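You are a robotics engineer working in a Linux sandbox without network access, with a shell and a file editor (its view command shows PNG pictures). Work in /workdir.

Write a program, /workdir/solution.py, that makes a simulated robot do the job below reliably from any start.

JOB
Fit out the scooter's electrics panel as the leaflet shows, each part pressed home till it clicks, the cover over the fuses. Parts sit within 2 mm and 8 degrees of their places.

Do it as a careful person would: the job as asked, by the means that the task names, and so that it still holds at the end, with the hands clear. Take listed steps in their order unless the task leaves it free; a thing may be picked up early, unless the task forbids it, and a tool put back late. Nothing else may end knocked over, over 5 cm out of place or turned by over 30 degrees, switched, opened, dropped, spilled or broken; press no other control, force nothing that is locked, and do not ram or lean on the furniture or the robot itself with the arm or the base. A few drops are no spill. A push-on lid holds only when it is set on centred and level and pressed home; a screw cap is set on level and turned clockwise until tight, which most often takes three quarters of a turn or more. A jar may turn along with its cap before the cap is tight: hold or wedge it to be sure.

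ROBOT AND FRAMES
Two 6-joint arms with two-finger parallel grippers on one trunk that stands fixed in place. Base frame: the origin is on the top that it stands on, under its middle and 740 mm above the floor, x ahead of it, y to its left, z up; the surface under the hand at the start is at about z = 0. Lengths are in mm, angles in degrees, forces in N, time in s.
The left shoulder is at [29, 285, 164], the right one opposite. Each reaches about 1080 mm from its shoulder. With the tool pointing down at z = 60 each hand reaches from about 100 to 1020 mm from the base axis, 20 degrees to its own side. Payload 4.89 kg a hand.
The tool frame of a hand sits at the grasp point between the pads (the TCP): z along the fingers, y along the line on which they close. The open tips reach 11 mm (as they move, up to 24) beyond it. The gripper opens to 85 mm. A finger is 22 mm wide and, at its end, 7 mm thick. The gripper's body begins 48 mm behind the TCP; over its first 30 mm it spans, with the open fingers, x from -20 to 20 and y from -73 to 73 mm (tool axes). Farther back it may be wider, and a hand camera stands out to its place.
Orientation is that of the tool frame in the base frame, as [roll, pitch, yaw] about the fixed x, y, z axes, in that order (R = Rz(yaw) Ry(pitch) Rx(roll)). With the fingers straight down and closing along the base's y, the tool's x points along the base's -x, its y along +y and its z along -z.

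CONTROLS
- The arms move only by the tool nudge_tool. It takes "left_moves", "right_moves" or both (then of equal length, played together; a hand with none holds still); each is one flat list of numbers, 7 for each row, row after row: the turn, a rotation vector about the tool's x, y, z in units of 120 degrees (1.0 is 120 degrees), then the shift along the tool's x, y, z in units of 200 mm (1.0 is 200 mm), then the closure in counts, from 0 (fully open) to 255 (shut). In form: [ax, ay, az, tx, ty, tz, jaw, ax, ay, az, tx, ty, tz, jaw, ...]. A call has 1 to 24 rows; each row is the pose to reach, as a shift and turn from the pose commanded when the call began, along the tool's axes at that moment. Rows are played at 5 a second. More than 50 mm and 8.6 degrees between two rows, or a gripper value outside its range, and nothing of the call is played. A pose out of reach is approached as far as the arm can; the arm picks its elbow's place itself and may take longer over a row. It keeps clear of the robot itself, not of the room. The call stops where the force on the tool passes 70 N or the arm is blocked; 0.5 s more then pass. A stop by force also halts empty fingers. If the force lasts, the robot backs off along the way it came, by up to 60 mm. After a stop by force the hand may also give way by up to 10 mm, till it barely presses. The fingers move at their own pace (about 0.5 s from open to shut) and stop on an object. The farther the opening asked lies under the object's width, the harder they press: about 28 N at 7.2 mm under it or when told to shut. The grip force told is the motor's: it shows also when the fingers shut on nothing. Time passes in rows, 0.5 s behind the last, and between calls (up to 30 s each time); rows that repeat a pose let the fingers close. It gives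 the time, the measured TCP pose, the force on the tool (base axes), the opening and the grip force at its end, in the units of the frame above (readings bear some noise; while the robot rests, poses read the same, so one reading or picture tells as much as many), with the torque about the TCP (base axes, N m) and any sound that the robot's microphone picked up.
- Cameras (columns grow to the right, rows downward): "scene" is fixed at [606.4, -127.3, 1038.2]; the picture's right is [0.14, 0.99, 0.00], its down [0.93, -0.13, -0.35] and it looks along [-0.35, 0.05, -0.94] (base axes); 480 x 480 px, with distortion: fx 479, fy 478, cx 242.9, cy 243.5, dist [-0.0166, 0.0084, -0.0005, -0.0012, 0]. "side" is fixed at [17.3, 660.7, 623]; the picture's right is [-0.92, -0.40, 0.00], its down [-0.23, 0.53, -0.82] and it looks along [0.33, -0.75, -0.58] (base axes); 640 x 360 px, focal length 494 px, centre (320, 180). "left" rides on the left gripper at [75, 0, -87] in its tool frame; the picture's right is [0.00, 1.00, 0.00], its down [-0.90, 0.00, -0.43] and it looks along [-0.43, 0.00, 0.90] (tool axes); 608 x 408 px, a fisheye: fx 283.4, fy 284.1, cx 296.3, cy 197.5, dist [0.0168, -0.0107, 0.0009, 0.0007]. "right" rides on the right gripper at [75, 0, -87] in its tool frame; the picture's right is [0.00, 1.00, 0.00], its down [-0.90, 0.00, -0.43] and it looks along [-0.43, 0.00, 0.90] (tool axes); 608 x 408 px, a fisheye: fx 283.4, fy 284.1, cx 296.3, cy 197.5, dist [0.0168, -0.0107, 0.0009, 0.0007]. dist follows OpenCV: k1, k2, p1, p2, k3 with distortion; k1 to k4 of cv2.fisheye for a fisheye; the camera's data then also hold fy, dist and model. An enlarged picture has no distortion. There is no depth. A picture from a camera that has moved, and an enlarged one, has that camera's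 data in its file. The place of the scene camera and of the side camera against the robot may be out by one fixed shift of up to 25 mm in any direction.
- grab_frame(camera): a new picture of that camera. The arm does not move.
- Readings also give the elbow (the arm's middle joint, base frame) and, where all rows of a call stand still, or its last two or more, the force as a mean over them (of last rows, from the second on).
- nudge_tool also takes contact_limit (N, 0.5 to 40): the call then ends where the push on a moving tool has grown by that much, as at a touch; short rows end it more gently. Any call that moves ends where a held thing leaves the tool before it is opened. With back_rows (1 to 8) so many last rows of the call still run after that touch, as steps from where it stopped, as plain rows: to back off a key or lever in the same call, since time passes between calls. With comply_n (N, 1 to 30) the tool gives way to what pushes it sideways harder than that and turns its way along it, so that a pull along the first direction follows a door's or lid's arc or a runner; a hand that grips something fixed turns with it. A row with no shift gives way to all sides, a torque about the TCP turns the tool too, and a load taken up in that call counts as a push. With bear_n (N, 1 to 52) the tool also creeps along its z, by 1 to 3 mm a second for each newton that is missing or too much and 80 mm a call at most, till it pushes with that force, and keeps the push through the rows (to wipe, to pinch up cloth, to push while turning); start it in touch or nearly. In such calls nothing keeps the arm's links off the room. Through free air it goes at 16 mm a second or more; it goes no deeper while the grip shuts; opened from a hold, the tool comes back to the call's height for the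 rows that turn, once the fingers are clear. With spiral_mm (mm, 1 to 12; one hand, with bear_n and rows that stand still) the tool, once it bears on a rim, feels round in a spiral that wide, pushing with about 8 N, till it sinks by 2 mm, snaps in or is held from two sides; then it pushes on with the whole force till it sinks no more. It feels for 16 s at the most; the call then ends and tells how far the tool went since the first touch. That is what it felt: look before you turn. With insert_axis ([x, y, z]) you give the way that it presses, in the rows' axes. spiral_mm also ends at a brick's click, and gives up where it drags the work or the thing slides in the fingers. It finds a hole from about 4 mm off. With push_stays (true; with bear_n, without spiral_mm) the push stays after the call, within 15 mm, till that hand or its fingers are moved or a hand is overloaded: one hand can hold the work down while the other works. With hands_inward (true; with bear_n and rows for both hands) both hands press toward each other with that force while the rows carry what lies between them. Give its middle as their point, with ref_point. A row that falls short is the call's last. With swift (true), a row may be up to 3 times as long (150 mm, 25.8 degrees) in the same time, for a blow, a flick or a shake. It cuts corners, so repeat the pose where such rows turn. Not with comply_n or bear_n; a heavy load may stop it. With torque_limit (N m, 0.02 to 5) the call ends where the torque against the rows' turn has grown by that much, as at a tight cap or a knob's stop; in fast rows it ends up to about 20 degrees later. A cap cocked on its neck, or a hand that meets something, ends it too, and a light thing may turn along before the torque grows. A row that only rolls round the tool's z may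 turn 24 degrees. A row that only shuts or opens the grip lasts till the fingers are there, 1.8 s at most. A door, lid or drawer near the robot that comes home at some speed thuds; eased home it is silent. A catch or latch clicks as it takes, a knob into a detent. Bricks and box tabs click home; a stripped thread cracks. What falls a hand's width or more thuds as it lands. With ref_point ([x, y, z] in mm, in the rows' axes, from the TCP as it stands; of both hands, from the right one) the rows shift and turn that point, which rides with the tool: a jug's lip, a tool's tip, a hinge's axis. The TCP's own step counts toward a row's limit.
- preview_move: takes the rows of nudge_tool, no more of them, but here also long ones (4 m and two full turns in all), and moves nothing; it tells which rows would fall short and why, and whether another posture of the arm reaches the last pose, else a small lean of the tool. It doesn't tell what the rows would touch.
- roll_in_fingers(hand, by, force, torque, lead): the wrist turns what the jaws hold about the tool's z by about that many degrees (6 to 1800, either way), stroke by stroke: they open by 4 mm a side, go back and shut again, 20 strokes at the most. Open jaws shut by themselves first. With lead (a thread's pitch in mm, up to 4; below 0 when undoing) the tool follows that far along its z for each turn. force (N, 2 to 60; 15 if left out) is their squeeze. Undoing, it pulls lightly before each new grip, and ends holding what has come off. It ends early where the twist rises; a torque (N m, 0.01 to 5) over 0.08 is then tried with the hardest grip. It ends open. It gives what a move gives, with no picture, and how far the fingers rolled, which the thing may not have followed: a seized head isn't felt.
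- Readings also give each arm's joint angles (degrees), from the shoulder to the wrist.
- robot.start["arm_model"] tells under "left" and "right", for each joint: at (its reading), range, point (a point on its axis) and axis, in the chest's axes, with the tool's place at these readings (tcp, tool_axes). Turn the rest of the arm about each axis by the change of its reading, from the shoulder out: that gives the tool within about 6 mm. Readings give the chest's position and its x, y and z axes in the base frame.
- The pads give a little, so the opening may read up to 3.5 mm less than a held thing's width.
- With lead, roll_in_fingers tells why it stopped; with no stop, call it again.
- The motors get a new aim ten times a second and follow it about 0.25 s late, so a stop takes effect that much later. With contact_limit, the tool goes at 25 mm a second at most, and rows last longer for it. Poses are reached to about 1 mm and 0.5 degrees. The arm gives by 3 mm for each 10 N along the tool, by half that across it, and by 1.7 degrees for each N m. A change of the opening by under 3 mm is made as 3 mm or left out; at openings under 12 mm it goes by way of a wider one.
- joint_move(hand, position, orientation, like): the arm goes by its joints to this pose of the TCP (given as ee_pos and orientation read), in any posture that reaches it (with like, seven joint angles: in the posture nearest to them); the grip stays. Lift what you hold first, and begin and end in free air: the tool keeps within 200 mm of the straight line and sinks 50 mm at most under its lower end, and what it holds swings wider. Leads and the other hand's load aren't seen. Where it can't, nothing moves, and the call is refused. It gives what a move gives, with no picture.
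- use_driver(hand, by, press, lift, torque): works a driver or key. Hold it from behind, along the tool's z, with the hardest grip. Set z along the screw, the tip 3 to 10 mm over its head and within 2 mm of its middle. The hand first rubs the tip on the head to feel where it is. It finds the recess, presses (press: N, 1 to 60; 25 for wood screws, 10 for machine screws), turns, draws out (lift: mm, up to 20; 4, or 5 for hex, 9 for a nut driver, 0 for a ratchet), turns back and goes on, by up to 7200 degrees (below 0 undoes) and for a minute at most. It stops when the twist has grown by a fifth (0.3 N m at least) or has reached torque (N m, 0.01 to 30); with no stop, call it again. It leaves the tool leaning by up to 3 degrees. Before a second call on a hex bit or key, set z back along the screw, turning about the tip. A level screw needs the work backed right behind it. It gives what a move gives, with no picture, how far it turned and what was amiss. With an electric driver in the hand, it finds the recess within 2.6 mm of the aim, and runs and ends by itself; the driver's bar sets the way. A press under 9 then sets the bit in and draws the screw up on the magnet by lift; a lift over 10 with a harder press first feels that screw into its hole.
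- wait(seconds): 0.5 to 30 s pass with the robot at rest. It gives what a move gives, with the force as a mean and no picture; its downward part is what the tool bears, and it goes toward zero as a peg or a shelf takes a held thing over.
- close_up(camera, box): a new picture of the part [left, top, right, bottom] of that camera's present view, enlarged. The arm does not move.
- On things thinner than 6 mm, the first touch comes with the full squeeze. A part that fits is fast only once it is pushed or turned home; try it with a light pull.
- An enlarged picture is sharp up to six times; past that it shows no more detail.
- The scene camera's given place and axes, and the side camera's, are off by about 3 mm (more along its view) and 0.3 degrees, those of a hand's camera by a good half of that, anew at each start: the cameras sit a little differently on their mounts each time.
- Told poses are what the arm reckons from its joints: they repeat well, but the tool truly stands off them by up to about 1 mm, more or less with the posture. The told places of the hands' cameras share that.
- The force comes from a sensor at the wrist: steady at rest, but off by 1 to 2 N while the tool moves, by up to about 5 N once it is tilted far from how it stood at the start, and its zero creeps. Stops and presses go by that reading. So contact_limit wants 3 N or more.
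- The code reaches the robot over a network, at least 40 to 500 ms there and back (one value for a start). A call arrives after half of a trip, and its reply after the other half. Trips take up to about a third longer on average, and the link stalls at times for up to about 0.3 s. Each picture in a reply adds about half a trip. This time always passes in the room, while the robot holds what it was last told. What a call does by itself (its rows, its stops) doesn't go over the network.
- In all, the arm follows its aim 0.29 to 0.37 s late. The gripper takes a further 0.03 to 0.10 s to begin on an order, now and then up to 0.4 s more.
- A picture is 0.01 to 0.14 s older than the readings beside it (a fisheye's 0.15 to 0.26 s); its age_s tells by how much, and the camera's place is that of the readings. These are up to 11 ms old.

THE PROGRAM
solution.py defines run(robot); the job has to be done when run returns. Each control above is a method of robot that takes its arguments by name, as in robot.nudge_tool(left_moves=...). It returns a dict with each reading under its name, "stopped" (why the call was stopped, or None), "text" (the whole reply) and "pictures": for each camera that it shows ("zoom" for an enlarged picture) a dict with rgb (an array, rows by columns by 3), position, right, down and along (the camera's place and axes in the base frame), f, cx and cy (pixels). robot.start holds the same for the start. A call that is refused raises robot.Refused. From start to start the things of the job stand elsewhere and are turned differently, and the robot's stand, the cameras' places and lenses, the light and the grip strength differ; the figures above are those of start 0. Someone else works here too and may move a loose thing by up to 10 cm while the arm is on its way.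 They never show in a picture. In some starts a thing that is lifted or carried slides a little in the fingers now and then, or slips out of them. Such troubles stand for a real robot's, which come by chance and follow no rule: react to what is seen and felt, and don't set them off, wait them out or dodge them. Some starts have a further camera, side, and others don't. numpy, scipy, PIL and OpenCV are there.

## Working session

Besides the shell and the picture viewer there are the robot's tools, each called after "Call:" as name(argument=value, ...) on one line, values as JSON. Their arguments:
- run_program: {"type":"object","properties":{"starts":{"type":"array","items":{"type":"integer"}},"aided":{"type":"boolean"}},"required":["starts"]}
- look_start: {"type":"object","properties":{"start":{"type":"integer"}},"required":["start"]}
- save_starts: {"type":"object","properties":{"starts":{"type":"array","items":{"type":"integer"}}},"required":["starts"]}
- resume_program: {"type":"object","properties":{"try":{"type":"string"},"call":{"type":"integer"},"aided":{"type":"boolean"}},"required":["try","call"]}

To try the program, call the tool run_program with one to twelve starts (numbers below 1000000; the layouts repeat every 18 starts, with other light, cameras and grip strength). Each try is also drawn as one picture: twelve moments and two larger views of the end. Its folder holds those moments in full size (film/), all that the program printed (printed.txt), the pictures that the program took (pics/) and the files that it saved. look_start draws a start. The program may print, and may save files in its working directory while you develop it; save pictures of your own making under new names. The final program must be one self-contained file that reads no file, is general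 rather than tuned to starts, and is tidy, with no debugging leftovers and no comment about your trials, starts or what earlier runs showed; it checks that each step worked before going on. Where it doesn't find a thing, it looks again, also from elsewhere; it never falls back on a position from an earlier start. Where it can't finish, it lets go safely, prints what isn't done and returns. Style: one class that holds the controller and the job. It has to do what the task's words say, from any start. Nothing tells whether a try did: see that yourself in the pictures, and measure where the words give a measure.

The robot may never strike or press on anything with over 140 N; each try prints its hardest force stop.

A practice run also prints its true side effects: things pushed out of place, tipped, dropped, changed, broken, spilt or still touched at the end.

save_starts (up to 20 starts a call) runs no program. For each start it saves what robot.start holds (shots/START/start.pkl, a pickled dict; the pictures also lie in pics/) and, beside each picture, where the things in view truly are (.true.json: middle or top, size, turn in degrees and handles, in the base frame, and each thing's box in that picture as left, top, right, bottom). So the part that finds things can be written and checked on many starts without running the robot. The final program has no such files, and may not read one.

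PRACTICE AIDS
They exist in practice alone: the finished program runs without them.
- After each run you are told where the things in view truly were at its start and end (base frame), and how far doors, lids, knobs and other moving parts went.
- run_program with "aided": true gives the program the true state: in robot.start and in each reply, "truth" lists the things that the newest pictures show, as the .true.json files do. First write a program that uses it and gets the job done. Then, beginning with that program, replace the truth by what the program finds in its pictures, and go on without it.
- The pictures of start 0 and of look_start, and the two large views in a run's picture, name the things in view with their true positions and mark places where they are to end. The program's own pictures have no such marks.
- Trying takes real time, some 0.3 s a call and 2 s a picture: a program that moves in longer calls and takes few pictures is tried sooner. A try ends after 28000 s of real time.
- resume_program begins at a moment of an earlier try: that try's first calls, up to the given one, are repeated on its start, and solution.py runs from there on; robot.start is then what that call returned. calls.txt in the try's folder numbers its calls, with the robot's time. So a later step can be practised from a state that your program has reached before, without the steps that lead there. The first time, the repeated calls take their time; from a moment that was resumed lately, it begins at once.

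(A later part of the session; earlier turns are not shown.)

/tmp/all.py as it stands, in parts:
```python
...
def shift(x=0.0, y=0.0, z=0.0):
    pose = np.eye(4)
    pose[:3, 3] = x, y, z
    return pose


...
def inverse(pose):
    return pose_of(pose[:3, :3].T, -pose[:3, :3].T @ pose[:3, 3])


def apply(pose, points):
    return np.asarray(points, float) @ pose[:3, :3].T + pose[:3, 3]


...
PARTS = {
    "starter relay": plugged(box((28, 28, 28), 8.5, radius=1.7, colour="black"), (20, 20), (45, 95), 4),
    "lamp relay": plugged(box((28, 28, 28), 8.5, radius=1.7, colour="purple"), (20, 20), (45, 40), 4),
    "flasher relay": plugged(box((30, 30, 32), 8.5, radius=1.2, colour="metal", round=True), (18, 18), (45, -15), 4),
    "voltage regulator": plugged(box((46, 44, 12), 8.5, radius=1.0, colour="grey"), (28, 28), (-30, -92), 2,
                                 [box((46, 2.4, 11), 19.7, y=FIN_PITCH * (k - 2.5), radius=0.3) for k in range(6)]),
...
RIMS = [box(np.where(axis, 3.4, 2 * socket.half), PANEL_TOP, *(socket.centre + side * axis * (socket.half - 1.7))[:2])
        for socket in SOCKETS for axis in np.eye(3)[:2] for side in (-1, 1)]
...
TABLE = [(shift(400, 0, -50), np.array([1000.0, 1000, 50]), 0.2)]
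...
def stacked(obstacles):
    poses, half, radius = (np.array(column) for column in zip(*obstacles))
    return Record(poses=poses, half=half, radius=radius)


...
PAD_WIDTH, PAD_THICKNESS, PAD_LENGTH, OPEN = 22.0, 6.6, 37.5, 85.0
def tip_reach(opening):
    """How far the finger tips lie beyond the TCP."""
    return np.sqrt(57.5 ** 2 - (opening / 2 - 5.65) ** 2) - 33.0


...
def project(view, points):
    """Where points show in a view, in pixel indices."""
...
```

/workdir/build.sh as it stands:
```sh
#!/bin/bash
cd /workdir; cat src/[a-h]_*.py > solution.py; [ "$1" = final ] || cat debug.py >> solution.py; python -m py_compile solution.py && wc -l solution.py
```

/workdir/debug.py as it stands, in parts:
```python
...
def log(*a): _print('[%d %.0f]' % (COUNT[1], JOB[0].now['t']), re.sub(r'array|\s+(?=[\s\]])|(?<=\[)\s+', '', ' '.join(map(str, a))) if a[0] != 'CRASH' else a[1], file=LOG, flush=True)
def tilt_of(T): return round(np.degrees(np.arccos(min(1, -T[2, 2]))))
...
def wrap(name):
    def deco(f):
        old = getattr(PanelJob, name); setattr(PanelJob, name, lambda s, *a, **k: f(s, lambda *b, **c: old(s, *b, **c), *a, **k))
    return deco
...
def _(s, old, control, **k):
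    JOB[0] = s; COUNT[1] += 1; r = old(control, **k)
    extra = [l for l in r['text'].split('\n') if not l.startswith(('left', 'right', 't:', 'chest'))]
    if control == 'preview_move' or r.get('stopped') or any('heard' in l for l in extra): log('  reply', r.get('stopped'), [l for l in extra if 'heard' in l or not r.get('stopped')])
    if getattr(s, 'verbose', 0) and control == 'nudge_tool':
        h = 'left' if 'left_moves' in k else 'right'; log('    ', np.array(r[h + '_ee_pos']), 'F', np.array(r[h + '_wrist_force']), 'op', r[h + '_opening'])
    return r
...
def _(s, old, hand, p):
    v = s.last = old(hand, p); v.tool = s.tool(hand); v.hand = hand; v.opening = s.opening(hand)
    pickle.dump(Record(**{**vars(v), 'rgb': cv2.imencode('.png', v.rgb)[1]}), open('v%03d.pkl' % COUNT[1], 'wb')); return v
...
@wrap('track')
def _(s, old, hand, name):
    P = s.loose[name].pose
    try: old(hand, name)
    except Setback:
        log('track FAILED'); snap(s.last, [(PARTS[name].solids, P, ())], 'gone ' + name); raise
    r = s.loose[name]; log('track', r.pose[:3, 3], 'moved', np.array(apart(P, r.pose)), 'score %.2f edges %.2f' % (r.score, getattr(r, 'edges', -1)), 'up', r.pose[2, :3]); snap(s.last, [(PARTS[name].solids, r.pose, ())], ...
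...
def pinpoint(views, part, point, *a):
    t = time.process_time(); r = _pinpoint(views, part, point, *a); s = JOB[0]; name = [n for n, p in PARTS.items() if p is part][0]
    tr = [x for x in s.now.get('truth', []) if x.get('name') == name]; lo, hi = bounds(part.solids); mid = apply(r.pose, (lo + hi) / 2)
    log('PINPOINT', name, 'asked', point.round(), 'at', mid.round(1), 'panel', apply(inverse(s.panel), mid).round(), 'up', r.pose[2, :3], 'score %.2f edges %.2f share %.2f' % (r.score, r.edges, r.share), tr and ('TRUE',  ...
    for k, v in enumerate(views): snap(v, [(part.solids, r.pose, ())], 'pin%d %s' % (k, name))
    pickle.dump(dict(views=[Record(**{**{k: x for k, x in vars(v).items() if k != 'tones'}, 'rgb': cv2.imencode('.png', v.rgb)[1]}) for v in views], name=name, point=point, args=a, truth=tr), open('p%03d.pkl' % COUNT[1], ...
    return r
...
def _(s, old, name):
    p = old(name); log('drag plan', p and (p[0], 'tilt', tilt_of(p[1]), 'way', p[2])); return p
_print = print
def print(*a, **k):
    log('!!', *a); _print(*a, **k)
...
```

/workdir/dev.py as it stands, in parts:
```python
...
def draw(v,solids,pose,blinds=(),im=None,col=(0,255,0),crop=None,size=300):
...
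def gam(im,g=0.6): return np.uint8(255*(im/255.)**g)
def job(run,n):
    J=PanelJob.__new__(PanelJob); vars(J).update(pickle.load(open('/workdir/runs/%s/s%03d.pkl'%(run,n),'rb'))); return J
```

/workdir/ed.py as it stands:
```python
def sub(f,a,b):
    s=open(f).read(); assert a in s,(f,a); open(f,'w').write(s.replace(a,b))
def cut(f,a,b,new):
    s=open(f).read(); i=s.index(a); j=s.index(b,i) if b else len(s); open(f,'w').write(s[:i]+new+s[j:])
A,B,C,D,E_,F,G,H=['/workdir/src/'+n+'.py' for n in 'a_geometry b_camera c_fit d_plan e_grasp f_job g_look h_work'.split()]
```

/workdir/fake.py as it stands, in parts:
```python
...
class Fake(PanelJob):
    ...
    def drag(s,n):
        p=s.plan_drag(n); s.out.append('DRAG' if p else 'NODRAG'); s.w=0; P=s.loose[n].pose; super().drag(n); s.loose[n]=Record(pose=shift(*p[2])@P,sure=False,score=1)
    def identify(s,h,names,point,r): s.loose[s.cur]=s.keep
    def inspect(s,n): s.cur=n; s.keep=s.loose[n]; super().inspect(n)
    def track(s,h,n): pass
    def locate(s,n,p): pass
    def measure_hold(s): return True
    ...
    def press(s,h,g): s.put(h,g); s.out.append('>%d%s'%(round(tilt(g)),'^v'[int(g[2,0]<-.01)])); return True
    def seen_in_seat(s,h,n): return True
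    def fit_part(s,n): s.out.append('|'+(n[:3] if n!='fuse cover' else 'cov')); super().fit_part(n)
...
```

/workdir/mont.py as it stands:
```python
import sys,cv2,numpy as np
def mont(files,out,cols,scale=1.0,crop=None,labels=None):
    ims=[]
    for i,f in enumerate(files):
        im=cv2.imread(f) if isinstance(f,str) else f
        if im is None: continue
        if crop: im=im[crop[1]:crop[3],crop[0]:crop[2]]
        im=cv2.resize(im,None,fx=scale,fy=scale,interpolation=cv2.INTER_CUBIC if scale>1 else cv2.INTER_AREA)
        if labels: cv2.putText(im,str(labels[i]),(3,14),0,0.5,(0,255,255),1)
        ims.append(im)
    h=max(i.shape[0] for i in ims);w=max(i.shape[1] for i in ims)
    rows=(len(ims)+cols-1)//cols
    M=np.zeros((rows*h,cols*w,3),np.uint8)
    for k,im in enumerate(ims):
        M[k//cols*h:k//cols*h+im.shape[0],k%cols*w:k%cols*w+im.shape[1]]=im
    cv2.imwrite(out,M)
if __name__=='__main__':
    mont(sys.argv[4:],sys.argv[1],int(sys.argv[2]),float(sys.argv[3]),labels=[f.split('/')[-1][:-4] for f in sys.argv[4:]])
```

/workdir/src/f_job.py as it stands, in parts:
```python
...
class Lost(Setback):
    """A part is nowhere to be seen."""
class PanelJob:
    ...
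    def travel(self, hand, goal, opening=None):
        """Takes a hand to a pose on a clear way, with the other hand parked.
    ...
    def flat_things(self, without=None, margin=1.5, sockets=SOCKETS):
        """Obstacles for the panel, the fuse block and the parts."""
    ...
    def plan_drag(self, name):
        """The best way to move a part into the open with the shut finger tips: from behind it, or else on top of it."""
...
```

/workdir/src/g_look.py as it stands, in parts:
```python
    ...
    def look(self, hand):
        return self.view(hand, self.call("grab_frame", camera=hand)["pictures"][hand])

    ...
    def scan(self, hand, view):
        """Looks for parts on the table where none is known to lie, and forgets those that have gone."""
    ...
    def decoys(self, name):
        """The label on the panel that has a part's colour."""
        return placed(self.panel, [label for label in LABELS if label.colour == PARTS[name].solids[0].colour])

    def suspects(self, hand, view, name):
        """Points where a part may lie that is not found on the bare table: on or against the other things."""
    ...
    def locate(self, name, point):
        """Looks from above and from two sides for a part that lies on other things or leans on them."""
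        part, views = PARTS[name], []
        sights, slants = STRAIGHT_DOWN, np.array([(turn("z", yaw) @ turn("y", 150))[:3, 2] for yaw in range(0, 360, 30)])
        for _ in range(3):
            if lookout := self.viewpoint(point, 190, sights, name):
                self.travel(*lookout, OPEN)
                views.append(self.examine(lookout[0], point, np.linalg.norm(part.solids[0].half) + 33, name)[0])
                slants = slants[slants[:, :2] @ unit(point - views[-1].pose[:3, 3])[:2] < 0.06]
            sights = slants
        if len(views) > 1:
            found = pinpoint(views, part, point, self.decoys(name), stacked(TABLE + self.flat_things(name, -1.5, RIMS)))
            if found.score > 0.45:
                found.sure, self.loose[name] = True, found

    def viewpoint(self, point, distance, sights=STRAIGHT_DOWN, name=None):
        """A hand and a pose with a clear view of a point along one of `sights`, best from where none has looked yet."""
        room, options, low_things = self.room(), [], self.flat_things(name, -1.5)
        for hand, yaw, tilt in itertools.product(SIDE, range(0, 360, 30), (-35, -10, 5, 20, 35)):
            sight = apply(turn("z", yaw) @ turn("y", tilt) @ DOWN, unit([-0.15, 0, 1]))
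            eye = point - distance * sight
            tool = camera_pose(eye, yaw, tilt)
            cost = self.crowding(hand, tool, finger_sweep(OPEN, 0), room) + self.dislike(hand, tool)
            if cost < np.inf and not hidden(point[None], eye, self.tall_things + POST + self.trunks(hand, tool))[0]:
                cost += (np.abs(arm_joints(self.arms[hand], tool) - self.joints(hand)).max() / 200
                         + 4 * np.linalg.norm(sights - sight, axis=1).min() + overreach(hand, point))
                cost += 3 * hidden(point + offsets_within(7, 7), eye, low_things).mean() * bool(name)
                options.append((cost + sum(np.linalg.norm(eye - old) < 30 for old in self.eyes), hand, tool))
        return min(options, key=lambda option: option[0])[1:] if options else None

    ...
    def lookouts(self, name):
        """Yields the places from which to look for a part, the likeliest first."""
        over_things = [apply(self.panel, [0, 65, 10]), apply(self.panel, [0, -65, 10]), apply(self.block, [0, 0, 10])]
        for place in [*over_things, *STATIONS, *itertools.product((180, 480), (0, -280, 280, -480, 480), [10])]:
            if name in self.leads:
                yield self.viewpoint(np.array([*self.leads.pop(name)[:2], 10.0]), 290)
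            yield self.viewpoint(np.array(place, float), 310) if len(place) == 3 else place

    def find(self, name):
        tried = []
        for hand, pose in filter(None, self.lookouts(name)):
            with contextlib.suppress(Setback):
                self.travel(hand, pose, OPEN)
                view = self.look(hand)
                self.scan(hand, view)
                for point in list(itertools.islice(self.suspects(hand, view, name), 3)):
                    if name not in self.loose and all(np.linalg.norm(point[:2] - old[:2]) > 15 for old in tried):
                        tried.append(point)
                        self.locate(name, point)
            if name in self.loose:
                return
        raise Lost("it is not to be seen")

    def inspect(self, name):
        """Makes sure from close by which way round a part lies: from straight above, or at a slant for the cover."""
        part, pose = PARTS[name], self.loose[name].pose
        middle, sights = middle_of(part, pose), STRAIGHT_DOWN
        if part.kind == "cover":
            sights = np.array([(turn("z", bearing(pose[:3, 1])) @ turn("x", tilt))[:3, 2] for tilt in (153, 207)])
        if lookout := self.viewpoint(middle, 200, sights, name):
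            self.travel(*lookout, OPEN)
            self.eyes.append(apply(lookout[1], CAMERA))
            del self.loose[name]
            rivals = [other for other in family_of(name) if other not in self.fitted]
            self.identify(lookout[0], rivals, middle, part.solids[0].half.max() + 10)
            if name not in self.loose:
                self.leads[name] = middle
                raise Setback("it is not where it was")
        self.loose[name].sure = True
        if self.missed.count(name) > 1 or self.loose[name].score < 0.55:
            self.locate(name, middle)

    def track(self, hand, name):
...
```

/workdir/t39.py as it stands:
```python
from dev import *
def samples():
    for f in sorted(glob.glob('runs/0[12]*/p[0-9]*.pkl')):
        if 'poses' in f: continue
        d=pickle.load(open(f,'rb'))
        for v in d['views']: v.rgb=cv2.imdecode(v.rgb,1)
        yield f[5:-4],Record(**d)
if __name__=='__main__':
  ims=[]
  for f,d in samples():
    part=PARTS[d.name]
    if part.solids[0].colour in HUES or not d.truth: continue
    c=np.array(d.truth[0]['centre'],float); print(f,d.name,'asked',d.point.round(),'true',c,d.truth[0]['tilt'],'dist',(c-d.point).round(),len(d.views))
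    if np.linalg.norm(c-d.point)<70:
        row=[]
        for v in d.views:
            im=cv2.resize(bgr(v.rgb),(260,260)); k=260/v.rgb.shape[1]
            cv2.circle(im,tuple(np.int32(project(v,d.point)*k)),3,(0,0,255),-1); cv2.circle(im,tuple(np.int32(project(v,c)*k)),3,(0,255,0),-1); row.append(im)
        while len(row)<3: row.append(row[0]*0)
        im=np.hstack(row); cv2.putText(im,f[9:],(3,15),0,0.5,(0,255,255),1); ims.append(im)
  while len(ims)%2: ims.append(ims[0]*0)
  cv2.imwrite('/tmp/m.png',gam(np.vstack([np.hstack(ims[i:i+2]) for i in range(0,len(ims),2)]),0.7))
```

```bash
cd /workdir && python - <<'E'
from ed import *
cut(G,"        if len(views) > 1:\n","    def viewpoint(",'''        if len(views) < 2:
            return Record(score=0.0)
        found = pinpoint(views, part, point, self.decoys(name), stacked(TABLE + self.flat_things(name, -1.5, RIMS)))
        found.sure = True
        return found

''')
cut(G,"    def find(self, name):","    def inspect(self, name):",'''    def find(self, name):
        """Searches for a part. A doubtful sighting is taken only once further looks have shown nothing better."""
        tried, best = [], Record(score=0.0)
        for count, (hand, pose) in enumerate(filter(None, self.lookouts(name))):
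            enough = max(0.58 - 0.03 * count, 0.45)
            with contextlib.suppress(Setback):
                self.travel(hand, pose, OPEN)
                view = self.look(hand)
                self.scan(hand, view)
                for point in list(itertools.islice(self.suspects(hand, view, name), 3)):
                    new = all(np.linalg.norm(point[:2] - old[:2]) > 15 for old in tried)
                    if new and name not in self.loose and best.score < enough:
                        tried.append(point)
                        best = max(best, self.locate(name, point), key=lambda found: found.score)
            if name in self.loose or best.score > enough:
                self.loose.setdefault(name, best)
                return
        raise Lost("it is not to be seen")

''')
sub(G,'''        if self.missed.count(name) > 1 or self.loose[name].score < 0.55:
            self.locate(name, middle)
''','''        doubtful = self.missed.count(name) > 1 or self.loose[name].score < 0.55
        if doubtful and (found := self.locate(name, middle)).score > 0.45:
            self.loose[name] = found
''')
s=open('debug.py').read()
s=s.replace("""def _(s, old, hand, name):
    r = old(hand, name); f = FITS[0]""","""def _(s, old, hand, name, least):
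    r = old(hand, name, least); f = FITS[0]""")
s=s.replace("log('drag plan', p and (p[0], 'tilt', tilt_of(p[1]), 'way', p[2])); return p","log('drag plan', p and (p.hand, 'top' if p.on_top else 'side', 'tilt', tilt_of(p.tool), 'way', p.way, 'cost %.1f total %.1f' % (p.cost, p.total)), '%.0fs' % (time.process_time() - t)); return p")
s=s.replace("    p = old(name); log('drag plan'","    t = time.process_time(); p = old(name); log('drag plan'")
s=s.replace("_print = print\n","@wrap('review')\ndef _(s, old): log('REVIEW'); old(); log('reviewed', list(s.fitted))\n_print = print\n")
open('debug.py','w').write(s)
sub('fake.py',"shift(*p[2])@P","shift(*p.way)@P")
sub('fake.py',"def locate(s,n,p): pass","def locate(s,n,p): return Record(score=0)")
sub('fake.py',"def seen_in_seat(s,h,n):","def seen_in_seat(s,h,n,l):")
sub('fake.py',"s.w=0; P=s.loose[n].pose","s.out[-1]+=p and '^>'[not p.on_top] or ''; s.w=0; P=s.loose[n].pose")
E
sleep 400; cat /tmp/t41_*.txt
```

```text
200/p1027 fuse cover dist 3 err [-0.1  0.7  0.2] tilt 180/180 score 0.72 share 1.00 low 0 25s
200/p151 voltage regulator dist 204 err [118.3 200.9  19.7] tilt 156/0 score 0.10 share 0.85 low 34 40s
200/p517 yellow fuse dist 2 err [0.2 0.4 0.3] tilt 90/90 score 0.86 share 1.00 low 25 6s
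200/p612 yellow fuse dist 1 err [-0.3  1.2  0.2] tilt 90/90 score 0.86 share 1.00 low 25 7s
200/p718 yellow fuse dist 3 err [0.3 0.3 0.4] tilt 90/90 score 0.85 share 1.00 low 25 6s
200/p835 blue fuse dist 3 err [-0.7  1.1  0.4] tilt 180/180 score 0.86 share 0.97 low 25 7s
201/p078 starter relay dist 11 err [0.7 0.5 0.7] tilt 90/90 score 0.54 share 1.00 low 25 10s
201/p587 green fuse dist 3 err [0.9 0.  0.4] tilt 90/90 score 0.86 share 1.00 low 25 7s
201/p715 yellow fuse dist 3 err [-0.2 -0.6  0.2] tilt 90/90 score 0.87 share 1.00 low 25 6s
201/p751 yellow fuse dist 7 err [-0.5  0.4  0.4] tilt 180/180 score 0.87 share 1.00 low 25 6s
205/p198 voltage regulator dist 168 err [  8.3 130.2 -11.7] tilt 147/18 score 0.18 share 0.92 low 3 46s
205/p212 voltage regulator dist 166 err [ 94.3 175.5 -20.2] tilt 90/18 score 0.12 share 0.65 low -8 32s
205/p226 voltage regulator dist 31 err [0.2 0.3 0.9] tilt 18/18 score 0.60 share 1.00 low 25 43s
205/p252 voltage regulator dist 108 err [ 94.9 -13.4 -20.2] tilt 60/18 score 0.12 share 0.71 low -1 40s
205/p293 voltage regulator dist 433 err [280.6 288.3 -15.2] tilt 92/18 score 0.36 share 0.52 low 0 28s
208/p110 flasher relay dist 203 err [186.9  84.2  26.3] tilt 0/90 score 0.21 share 0.60 low 21 9s
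208/p303 green fuse dist 2 err [-0.2 -0.3  0.3] tilt 90/90 score 0.82 share 1.00 low 25 6s
208/p536 red fuse dist 8 err [ 0.3 -0.5  0.3] tilt 90/90 score 0.86 share 1.00 low 25 7s
210/p256 green fuse dist 10 err [ 0.4 -0.5 -0.3] tilt 90/90 score 0.79 share 1.00 low 0 7s
210/p522 orange fuse dist 7 err [-0.6 -0.4  0.6] tilt 180/180 score 0.80 share 0.97 low 25 7s
210/p561 orange fuse dist 6 err [ 0.6 -0.5  0.2] tilt 90/90 score 0.81 share 1.00 low 25 7s
210/p594 orange fuse dist 5 err [ 0.1 -0.4  0.4] tilt 90/90 score 0.82 share 1.00 low 25 7s
210/p714 fuse cover dist 44 err [-5.4  1.1 17.9] tilt 82/90 score 0.48 share 1.00 low 25 24s
210/p726 fuse cover dist 60 err [29.3  4.4 61.5] tilt 100/90 score 0.50 share 0.89 low 45 23s
214/p178 ignition unit dist 9 err [ 0.2 -0.8 -0.6] tilt 43/42 score 0.66 share 0.90 low 23 10s
200/p142 voltage regulator dist 40 err [ 0.3 -0.1  0.1] tilt 0/0 score 0.47 share 1.00 low 25 55s
200/p158 voltage regulator dist 159 err [102.4 149.6  11.2] tilt 71/0 score 0.09 share 0.63 low 23 39s
200/p531 yellow fuse dist 3 err [0.1 1.1 0.4] tilt 90/90 score 0.87 share 1.00 low 25 7s
200/p626 yellow fuse dist 1 err [-0.8  0.5  0.3] tilt 90/90 score 0.87 share 1.00 low 25 6s
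200/p816 blue fuse dist 2 err [0.2 0.6 0.4] tilt 180/180 score 0.71 share 1.00 low 25 6s
200/p952 red fuse dist 7 err [-0.2  0.6  0.8] tilt 72/72 score 0.81 share 1.00 low 25 6s
201/p490 diode pack dist 5 err [1.  0.  0.8] tilt 103/103 score 0.56 share 1.00 low 25 9s
201/p650 green fuse dist 9 err [ 0.5  0.1 -0.4] tilt 90/90 score 0.88 share 1.00 low 0 5s
201/p734 yellow fuse dist 3 err [0.1 0.4 0.2] tilt 90/90 score 0.82 share 1.00 low 25 6s
205/p191 voltage regulator dist 69 err [ 13.3 -31.2 -12.8] tilt 81/18 score 0.15 share 0.78 low 3 44s
205/p204 voltage regulator dist 91 err [  0.9 121.4 -20.6] tilt 103/18 score 0.15 share 0.63 low -4 43s
205/p220 voltage regulator dist 129 err [107.  106.4  -9.4] tilt 153/18 score 0.12 share 0.67 low 9 35s
205/p234 voltage regulator dist 110 err [107.7 -23.  -12.7] tilt 180/18 score 0.25 share 0.93 low 16 49s
205/p261 voltage regulator dist 40 err [0.8 0.  1. ] tilt 19/18 score 0.58 share 0.99 low 25 56s
205/p591 green fuse dist 7 err [-0.6 -0.   0.2] tilt 90/90 score 0.85 share 1.00 low 25 7s
208/p166 voltage regulator dist 12 err [-0.  -1.1  1.2] tilt 15/15 score 0.57 share 1.00 low 27 57s
208/p520 red fuse dist 8 err [-0.3 -0.6  0.2] tilt 90/90 score 0.91 share 0.99 low 25 7s
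210/p177 ignition unit dist 12 err [-0.  -0.2  0.3] tilt 74/72 score 0.78 share 1.00 low 25 10s
210/p359 yellow fuse dist 5 err [-0.5 -0.1 -0.5] tilt 120/119 score 0.86 share 1.00 low 29 7s
210/p545 orange fuse dist 13 err [-0.1 -0.4  0.3] tilt 90/90 score 0.84 share 1.00 low 25 7s
210/p577 orange fuse dist 3 err [-0.3 -0.4  0.2] tilt 90/90 score 0.75 share 1.00 low 25 7s
210/p631 orange fuse dist 8 err [-0.6 -0.5  0.3] tilt 90/90 score 0.81 share 1.00 low 25 7s
```

```bash
cd /workdir && export OMP_NUM_THREADS=1 && cat > t42.py <<'E'
from t39 import *
rows=[]
for f,d in samples():
    if not f.endswith(('210/p714','210/p726')): continue
    part=PARTS[d.name]; c=np.array(d.truth[0]['centre'],float); print(d.truth[0],d.point)
    r=pinpoint(d.views,part,d.point,*d.args); row=[]
    for v in d.views:
        im=draw(v,part.solids,r.pose); cv2.circle(im,tuple(np.int32(project(v,c))),5,(0,0,255),-1); cv2.circle(im,tuple(np.int32(project(v,d.point))),5,(255,0,0),-1)
        row.append(cv2.resize(im,(420,420)))
    rows.append(np.hstack(row))
cv2.imwrite('/tmp/m.png',gam(np.vstack(rows),0.7))
E
python t42.py; tail -n 4 /tmp/t41_1.txt
```

```text
{'name': 'fuse cover', 'centre': [359.0, 62.0, 41.0], 'size': [115.0, 33.0, 24.0], 'yaw': 93.0, 'tilt': 90, 'foot_top_z': [24.0, 57.0]} [319.    70.88  56.  ]
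{'name': 'fuse cover', 'centre': [359.0, 62.0, 41.0], 'size': [115.0, 33.0, 24.0], 'yaw': 93.0, 'tilt': 90, 'foot_top_z': [24.0, 57.0]} [401.92  97.3   64.  ]
210/p631 orange fuse dist 8 err [-0.6 -0.5  0.3] tilt 90/90 score 0.81 share 1.00 low 25 7s
210/p720 fuse cover dist 29 err [-1.3 -0.7  0.3] tilt 90/90 score 0.52 share 0.99 low 25 21s
210/p734 fuse cover dist 11 err [-1.4 -0.3  0.2] tilt 90/90 score 0.54 share 0.99 low 25 20s
214/p397 red fuse dist 5 err [ 1.8  0.1 -0.7] tilt 90/90 score 0.78 share 1.00 low 33 7s
```

View /tmp/m.png

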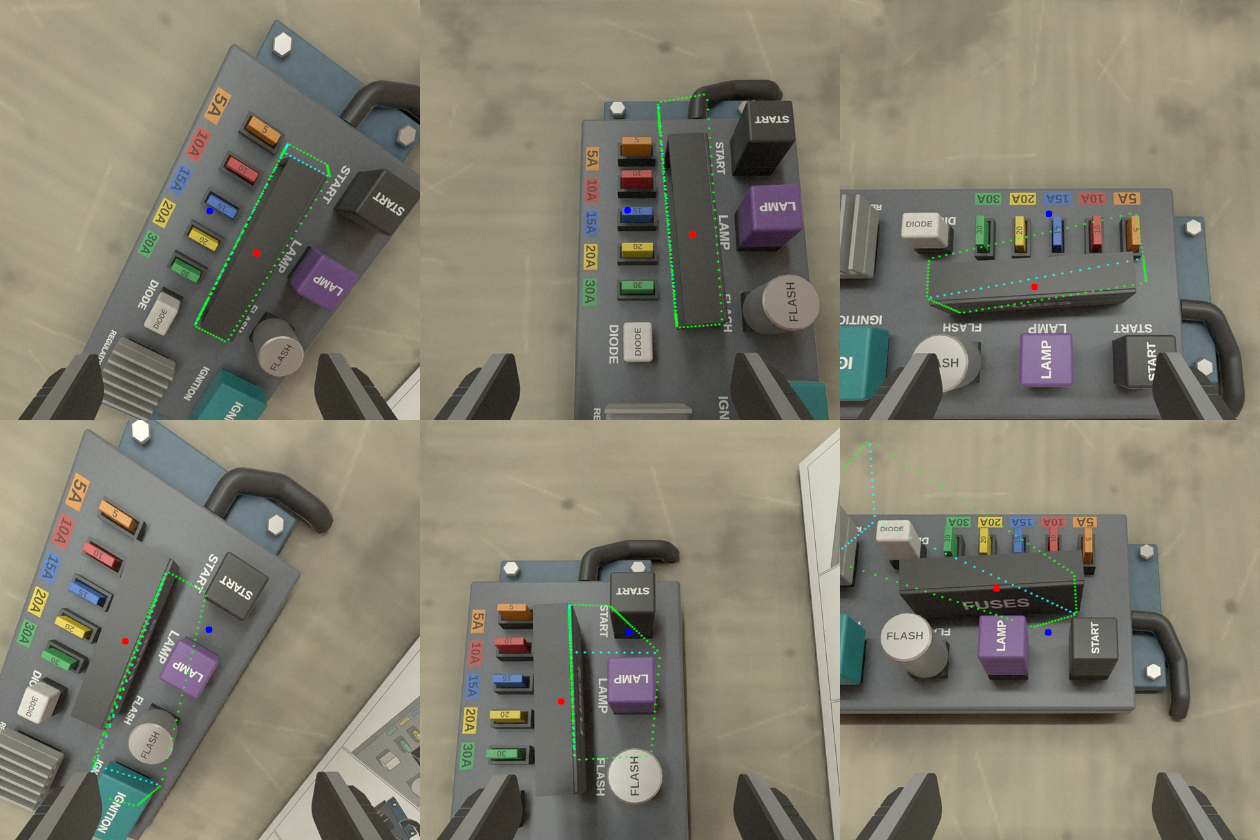

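```bash
cd /workdir && export OMP_NUM_THREADS=1 && cat > t43.py <<'E'
from dev import *
import re
k=int(sys.argv[1]); i=0
for f in sorted(glob.glob('runs/01[569]*/log.txt')):
    run=f.split('/')[1]; seen=[]
    for l in open(f):
        m=re.match(r'\[(\d+) \d+\] DRAG (\w+ \w+)',l)
        if not m or 'regul' in l: continue
        n,name=int(m[1]),m[2]
        st=max([int(g[-7:-4].lstrip('s') if g[-8]=='s' else g[-8:-4]) for g in glob.glob('runs/%s/s[0-9]*.pkl'%run) if int(re.findall(r's(\d+)\.pkl',g)[0])<=n] or [0])
        try: J=job(run,st)
        except Exception as e: print(run,n,'no state'); continue
        if name not in J.loose or not hasattr(J,'shunned'): print(run,n,'old'); continue
        p=J.loose[name].pose
        if any(np.linalg.norm(p[:3,3]-q)<20 for q in seen): continue
        seen.append(p[:3,3]); i+=1
        if i%2!=k: continue
        J.shunned=[]; t=time.process_time(); q=J.plan_drag(name)
        print(run,n,name,apply(inverse(J.panel),p[:3,3]).round(),'up',p[2,:3],q and (q.hand,'top' if q.on_top else 'side',q.way.round(),'cost %.1f total %.1f'%(q.cost,q.total),'tip z %.1f'%apply(q.tool,[0,0,tip_reach(0)])[2]),'%.0fs'%(time.process_time()-t),flush=True)
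E
(python t43.py 0 > /tmp/a0.txt 2>&1 &); python t43.py 1 > /tmp/a1.txt 2>&1; sleep 15; cat /tmp/a0.txt /tmp/a1.txt
```

```text
016_start111 387 blue fuse [-210. -137.    3.] up [ 0.  1. -0.] ('left', 'top', array([ 40., -23.,   0.]), 'cost 5.0 total 5.9', 'tip z 13.6') 9s
019_start200 561 yellow fuse [-63.  60.  27.] up [-0.  1. -0.] ('right', 'side', array([ 0., 75.,  0.]), 'cost 0.5 total 2.3', 'tip z 26.7') 8s
019_start200 700 yellow fuse [-64. 110.  27.] up [ 0.  1. -0.] ('right', 'side', array([ 0., 24.,  0.]), 'cost 0.5 total 1.4', 'tip z 26.8') 8s
019_start201 602 green fuse [ 194. -139.    3.] up [-0.  1.  0.] ('left', 'top', array([-60.,   0.,   0.]), 'cost 3.2 total 4.3', 'tip z 5.2') 7s
019_start208 520 red fuse [-39.  61.  34.] up [1. 0. 0.] ('left', 'side', array([33., -9.,  0.]), 'cost 2.3 total 5.2', 'tip z 36.7') 20s
019_start210 268 green fuse [-103.   37.    3.] up [ 0.  1. -0.] ('left', 'top', array([-16.,   0.,   0.]), 'cost 3.0 total 3.3', 'tip z 5.2') 6s
019_start210 545 orange fuse [-61.  70.  34.] up [ 1.  0. -0.] ('left', 'top', array([-17.,  17.,   0.]), 'cost 3.6 total 4.2', 'tip z 43.9') 18s
015_start107 196 green fuse [-167. -296.    3.] up [0. 1. 0.] ('left', 'top', array([17., 17.,  0.]), 'cost 4.0 total 5.2', 'tip z 9.8') 4s
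019_start200 485 yellow fuse [-62.  40.  27.] up [-0.  1.  0.] ('left', 'side', array([-12.,  44.,   0.]), 'cost 2.1 total 3.5', 'tip z 26.7') 8s
019_start200 644 yellow fuse [-62.  86.  27.] up [ 0.  1. -0.] ('right', 'side', array([ 0., 46.,  0.]), 'cost 0.6 total 2.5', 'tip z 26.8') 8s
019_start200 818 blue fuse [-33.  38.  44.] up [-0.  0. -1.] ('left', 'side', array([34.,  0.,  0.]), 'cost 1.5 total 4.4', 'tip z 36.8') 25s
019_start201 810 blue fuse [-211. -136.    3.] up [0. 1. 0.] ('left', 'top', array([ 40., -23.,   0.]), 'cost 5.0 total 5.9', 'tip z 13.6') 9s
019_start210 256 green fuse [-77.  12.   9.] up [ 0.99 -0.05  0.14] ('left', 'top', array([-24.,   0.,   0.]), 'cost 3.7 total 4.2', 'tip z 21.1') 16s
019_start210 522 orange fuse [-30.  80.  44.] up [ 0.  0. -1.] ('left', 'side', array([34.,  0.,  0.]), 'cost 3.4 total 6.8', 'tip z 36.8') 26s
019_start214 475 orange fuse [-80. 114.   3.] up [-0.  1. -0.] ('right', 'top', array([-33.,   9.,   0.]), 'cost 4.0 total 4.7', 'tip z 5.2') 6s
```

```bash
cd /workdir && export OMP_NUM_THREADS=1 && (python fake.py 0 9 13:1 > /tmp/f0.txt 2>&1 &); python fake.py 3 11 15 > /tmp/f1.txt 2>&1; sleep 20; cat /tmp/f0.txt /tmp/f1.txt; ./build.sh; cat exp3.py >> solution.py
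```

```text
0 61s sim525 |sta l30^>60v|lam r30v>60^|fla l45v>45^|vol r0^>0^|ign r0^>0^|dio r30^>60v|gre r*15^ r60^>30v|yel r*30v r60^>30v|blu r*15v r60^>30v|red r60^>30v|ora r*0^ r60^>30v|cov l0^>0^
9 58s sim598 |sta r*0^ l45^>45v|lam l*15^ l45^>45v|fla r*60^ l60^>30v|vol l0^>0^|ign r0^>0^|dio l*0^ r60^>30v|gre r*15v r60^>30v|yel r60^>30v|blu r60^>30v|red r60^>30v|ora r60^>30v|cov l0^>0^
13:1 95s sim709 |sta l45v>45^|lam l30^>60v|fla l*0^ l45^>45v|vol r*0^ r*60^ r45v>45^|ign r45^>45v|dio l*15v l60^>30v|gre r60^>30v|yel r*15v r60^>30v|blu l60^>30v|red r*0^ r60^>30v|ora l*0^ r60^>30v|cov l*30v l60v>30^
3 107s sim689 |sta l*15v l45^>45v|lam l*15^ l45v>45^|fla l*45^ l45^>45v|vol r0^>0^|ign r0^>0^|dio l*30v l30^>60v|gre l*0^ r60^>30v|yel r60^>30v|blu DRAG^ r*15v r60^>30v|red l*0^ r60^>30v|ora l*15v r60^>30v|cov l0^>0^
11 75s sim600 |sta l45^>45v|lam l*15v l45^>45v|fla l*30v l60^>30v|vol r15^>15^|ign l15^>15^|dio l*30^ r60^>30v|gre r60^>30v|yel r*0^ r60^>30v|blu r60^>30v|red l*0^ r60^>30v|ora r*15v r60^>30v|cov l0^>0^
15 82s sim521 |sta l60^>30v|lam l45^>45v|fla l45^>45v|vol r0^>0^|ign r0^>0^|dio r30^>60v|gre r*0^ r60^>30v|yel r*0^ r60^>30v|blu r*0^ r60^>30v|red r*0^ r60^>30v|ora r*45^ r60^>30v|cov l0^>0^
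2078 solution.py
```

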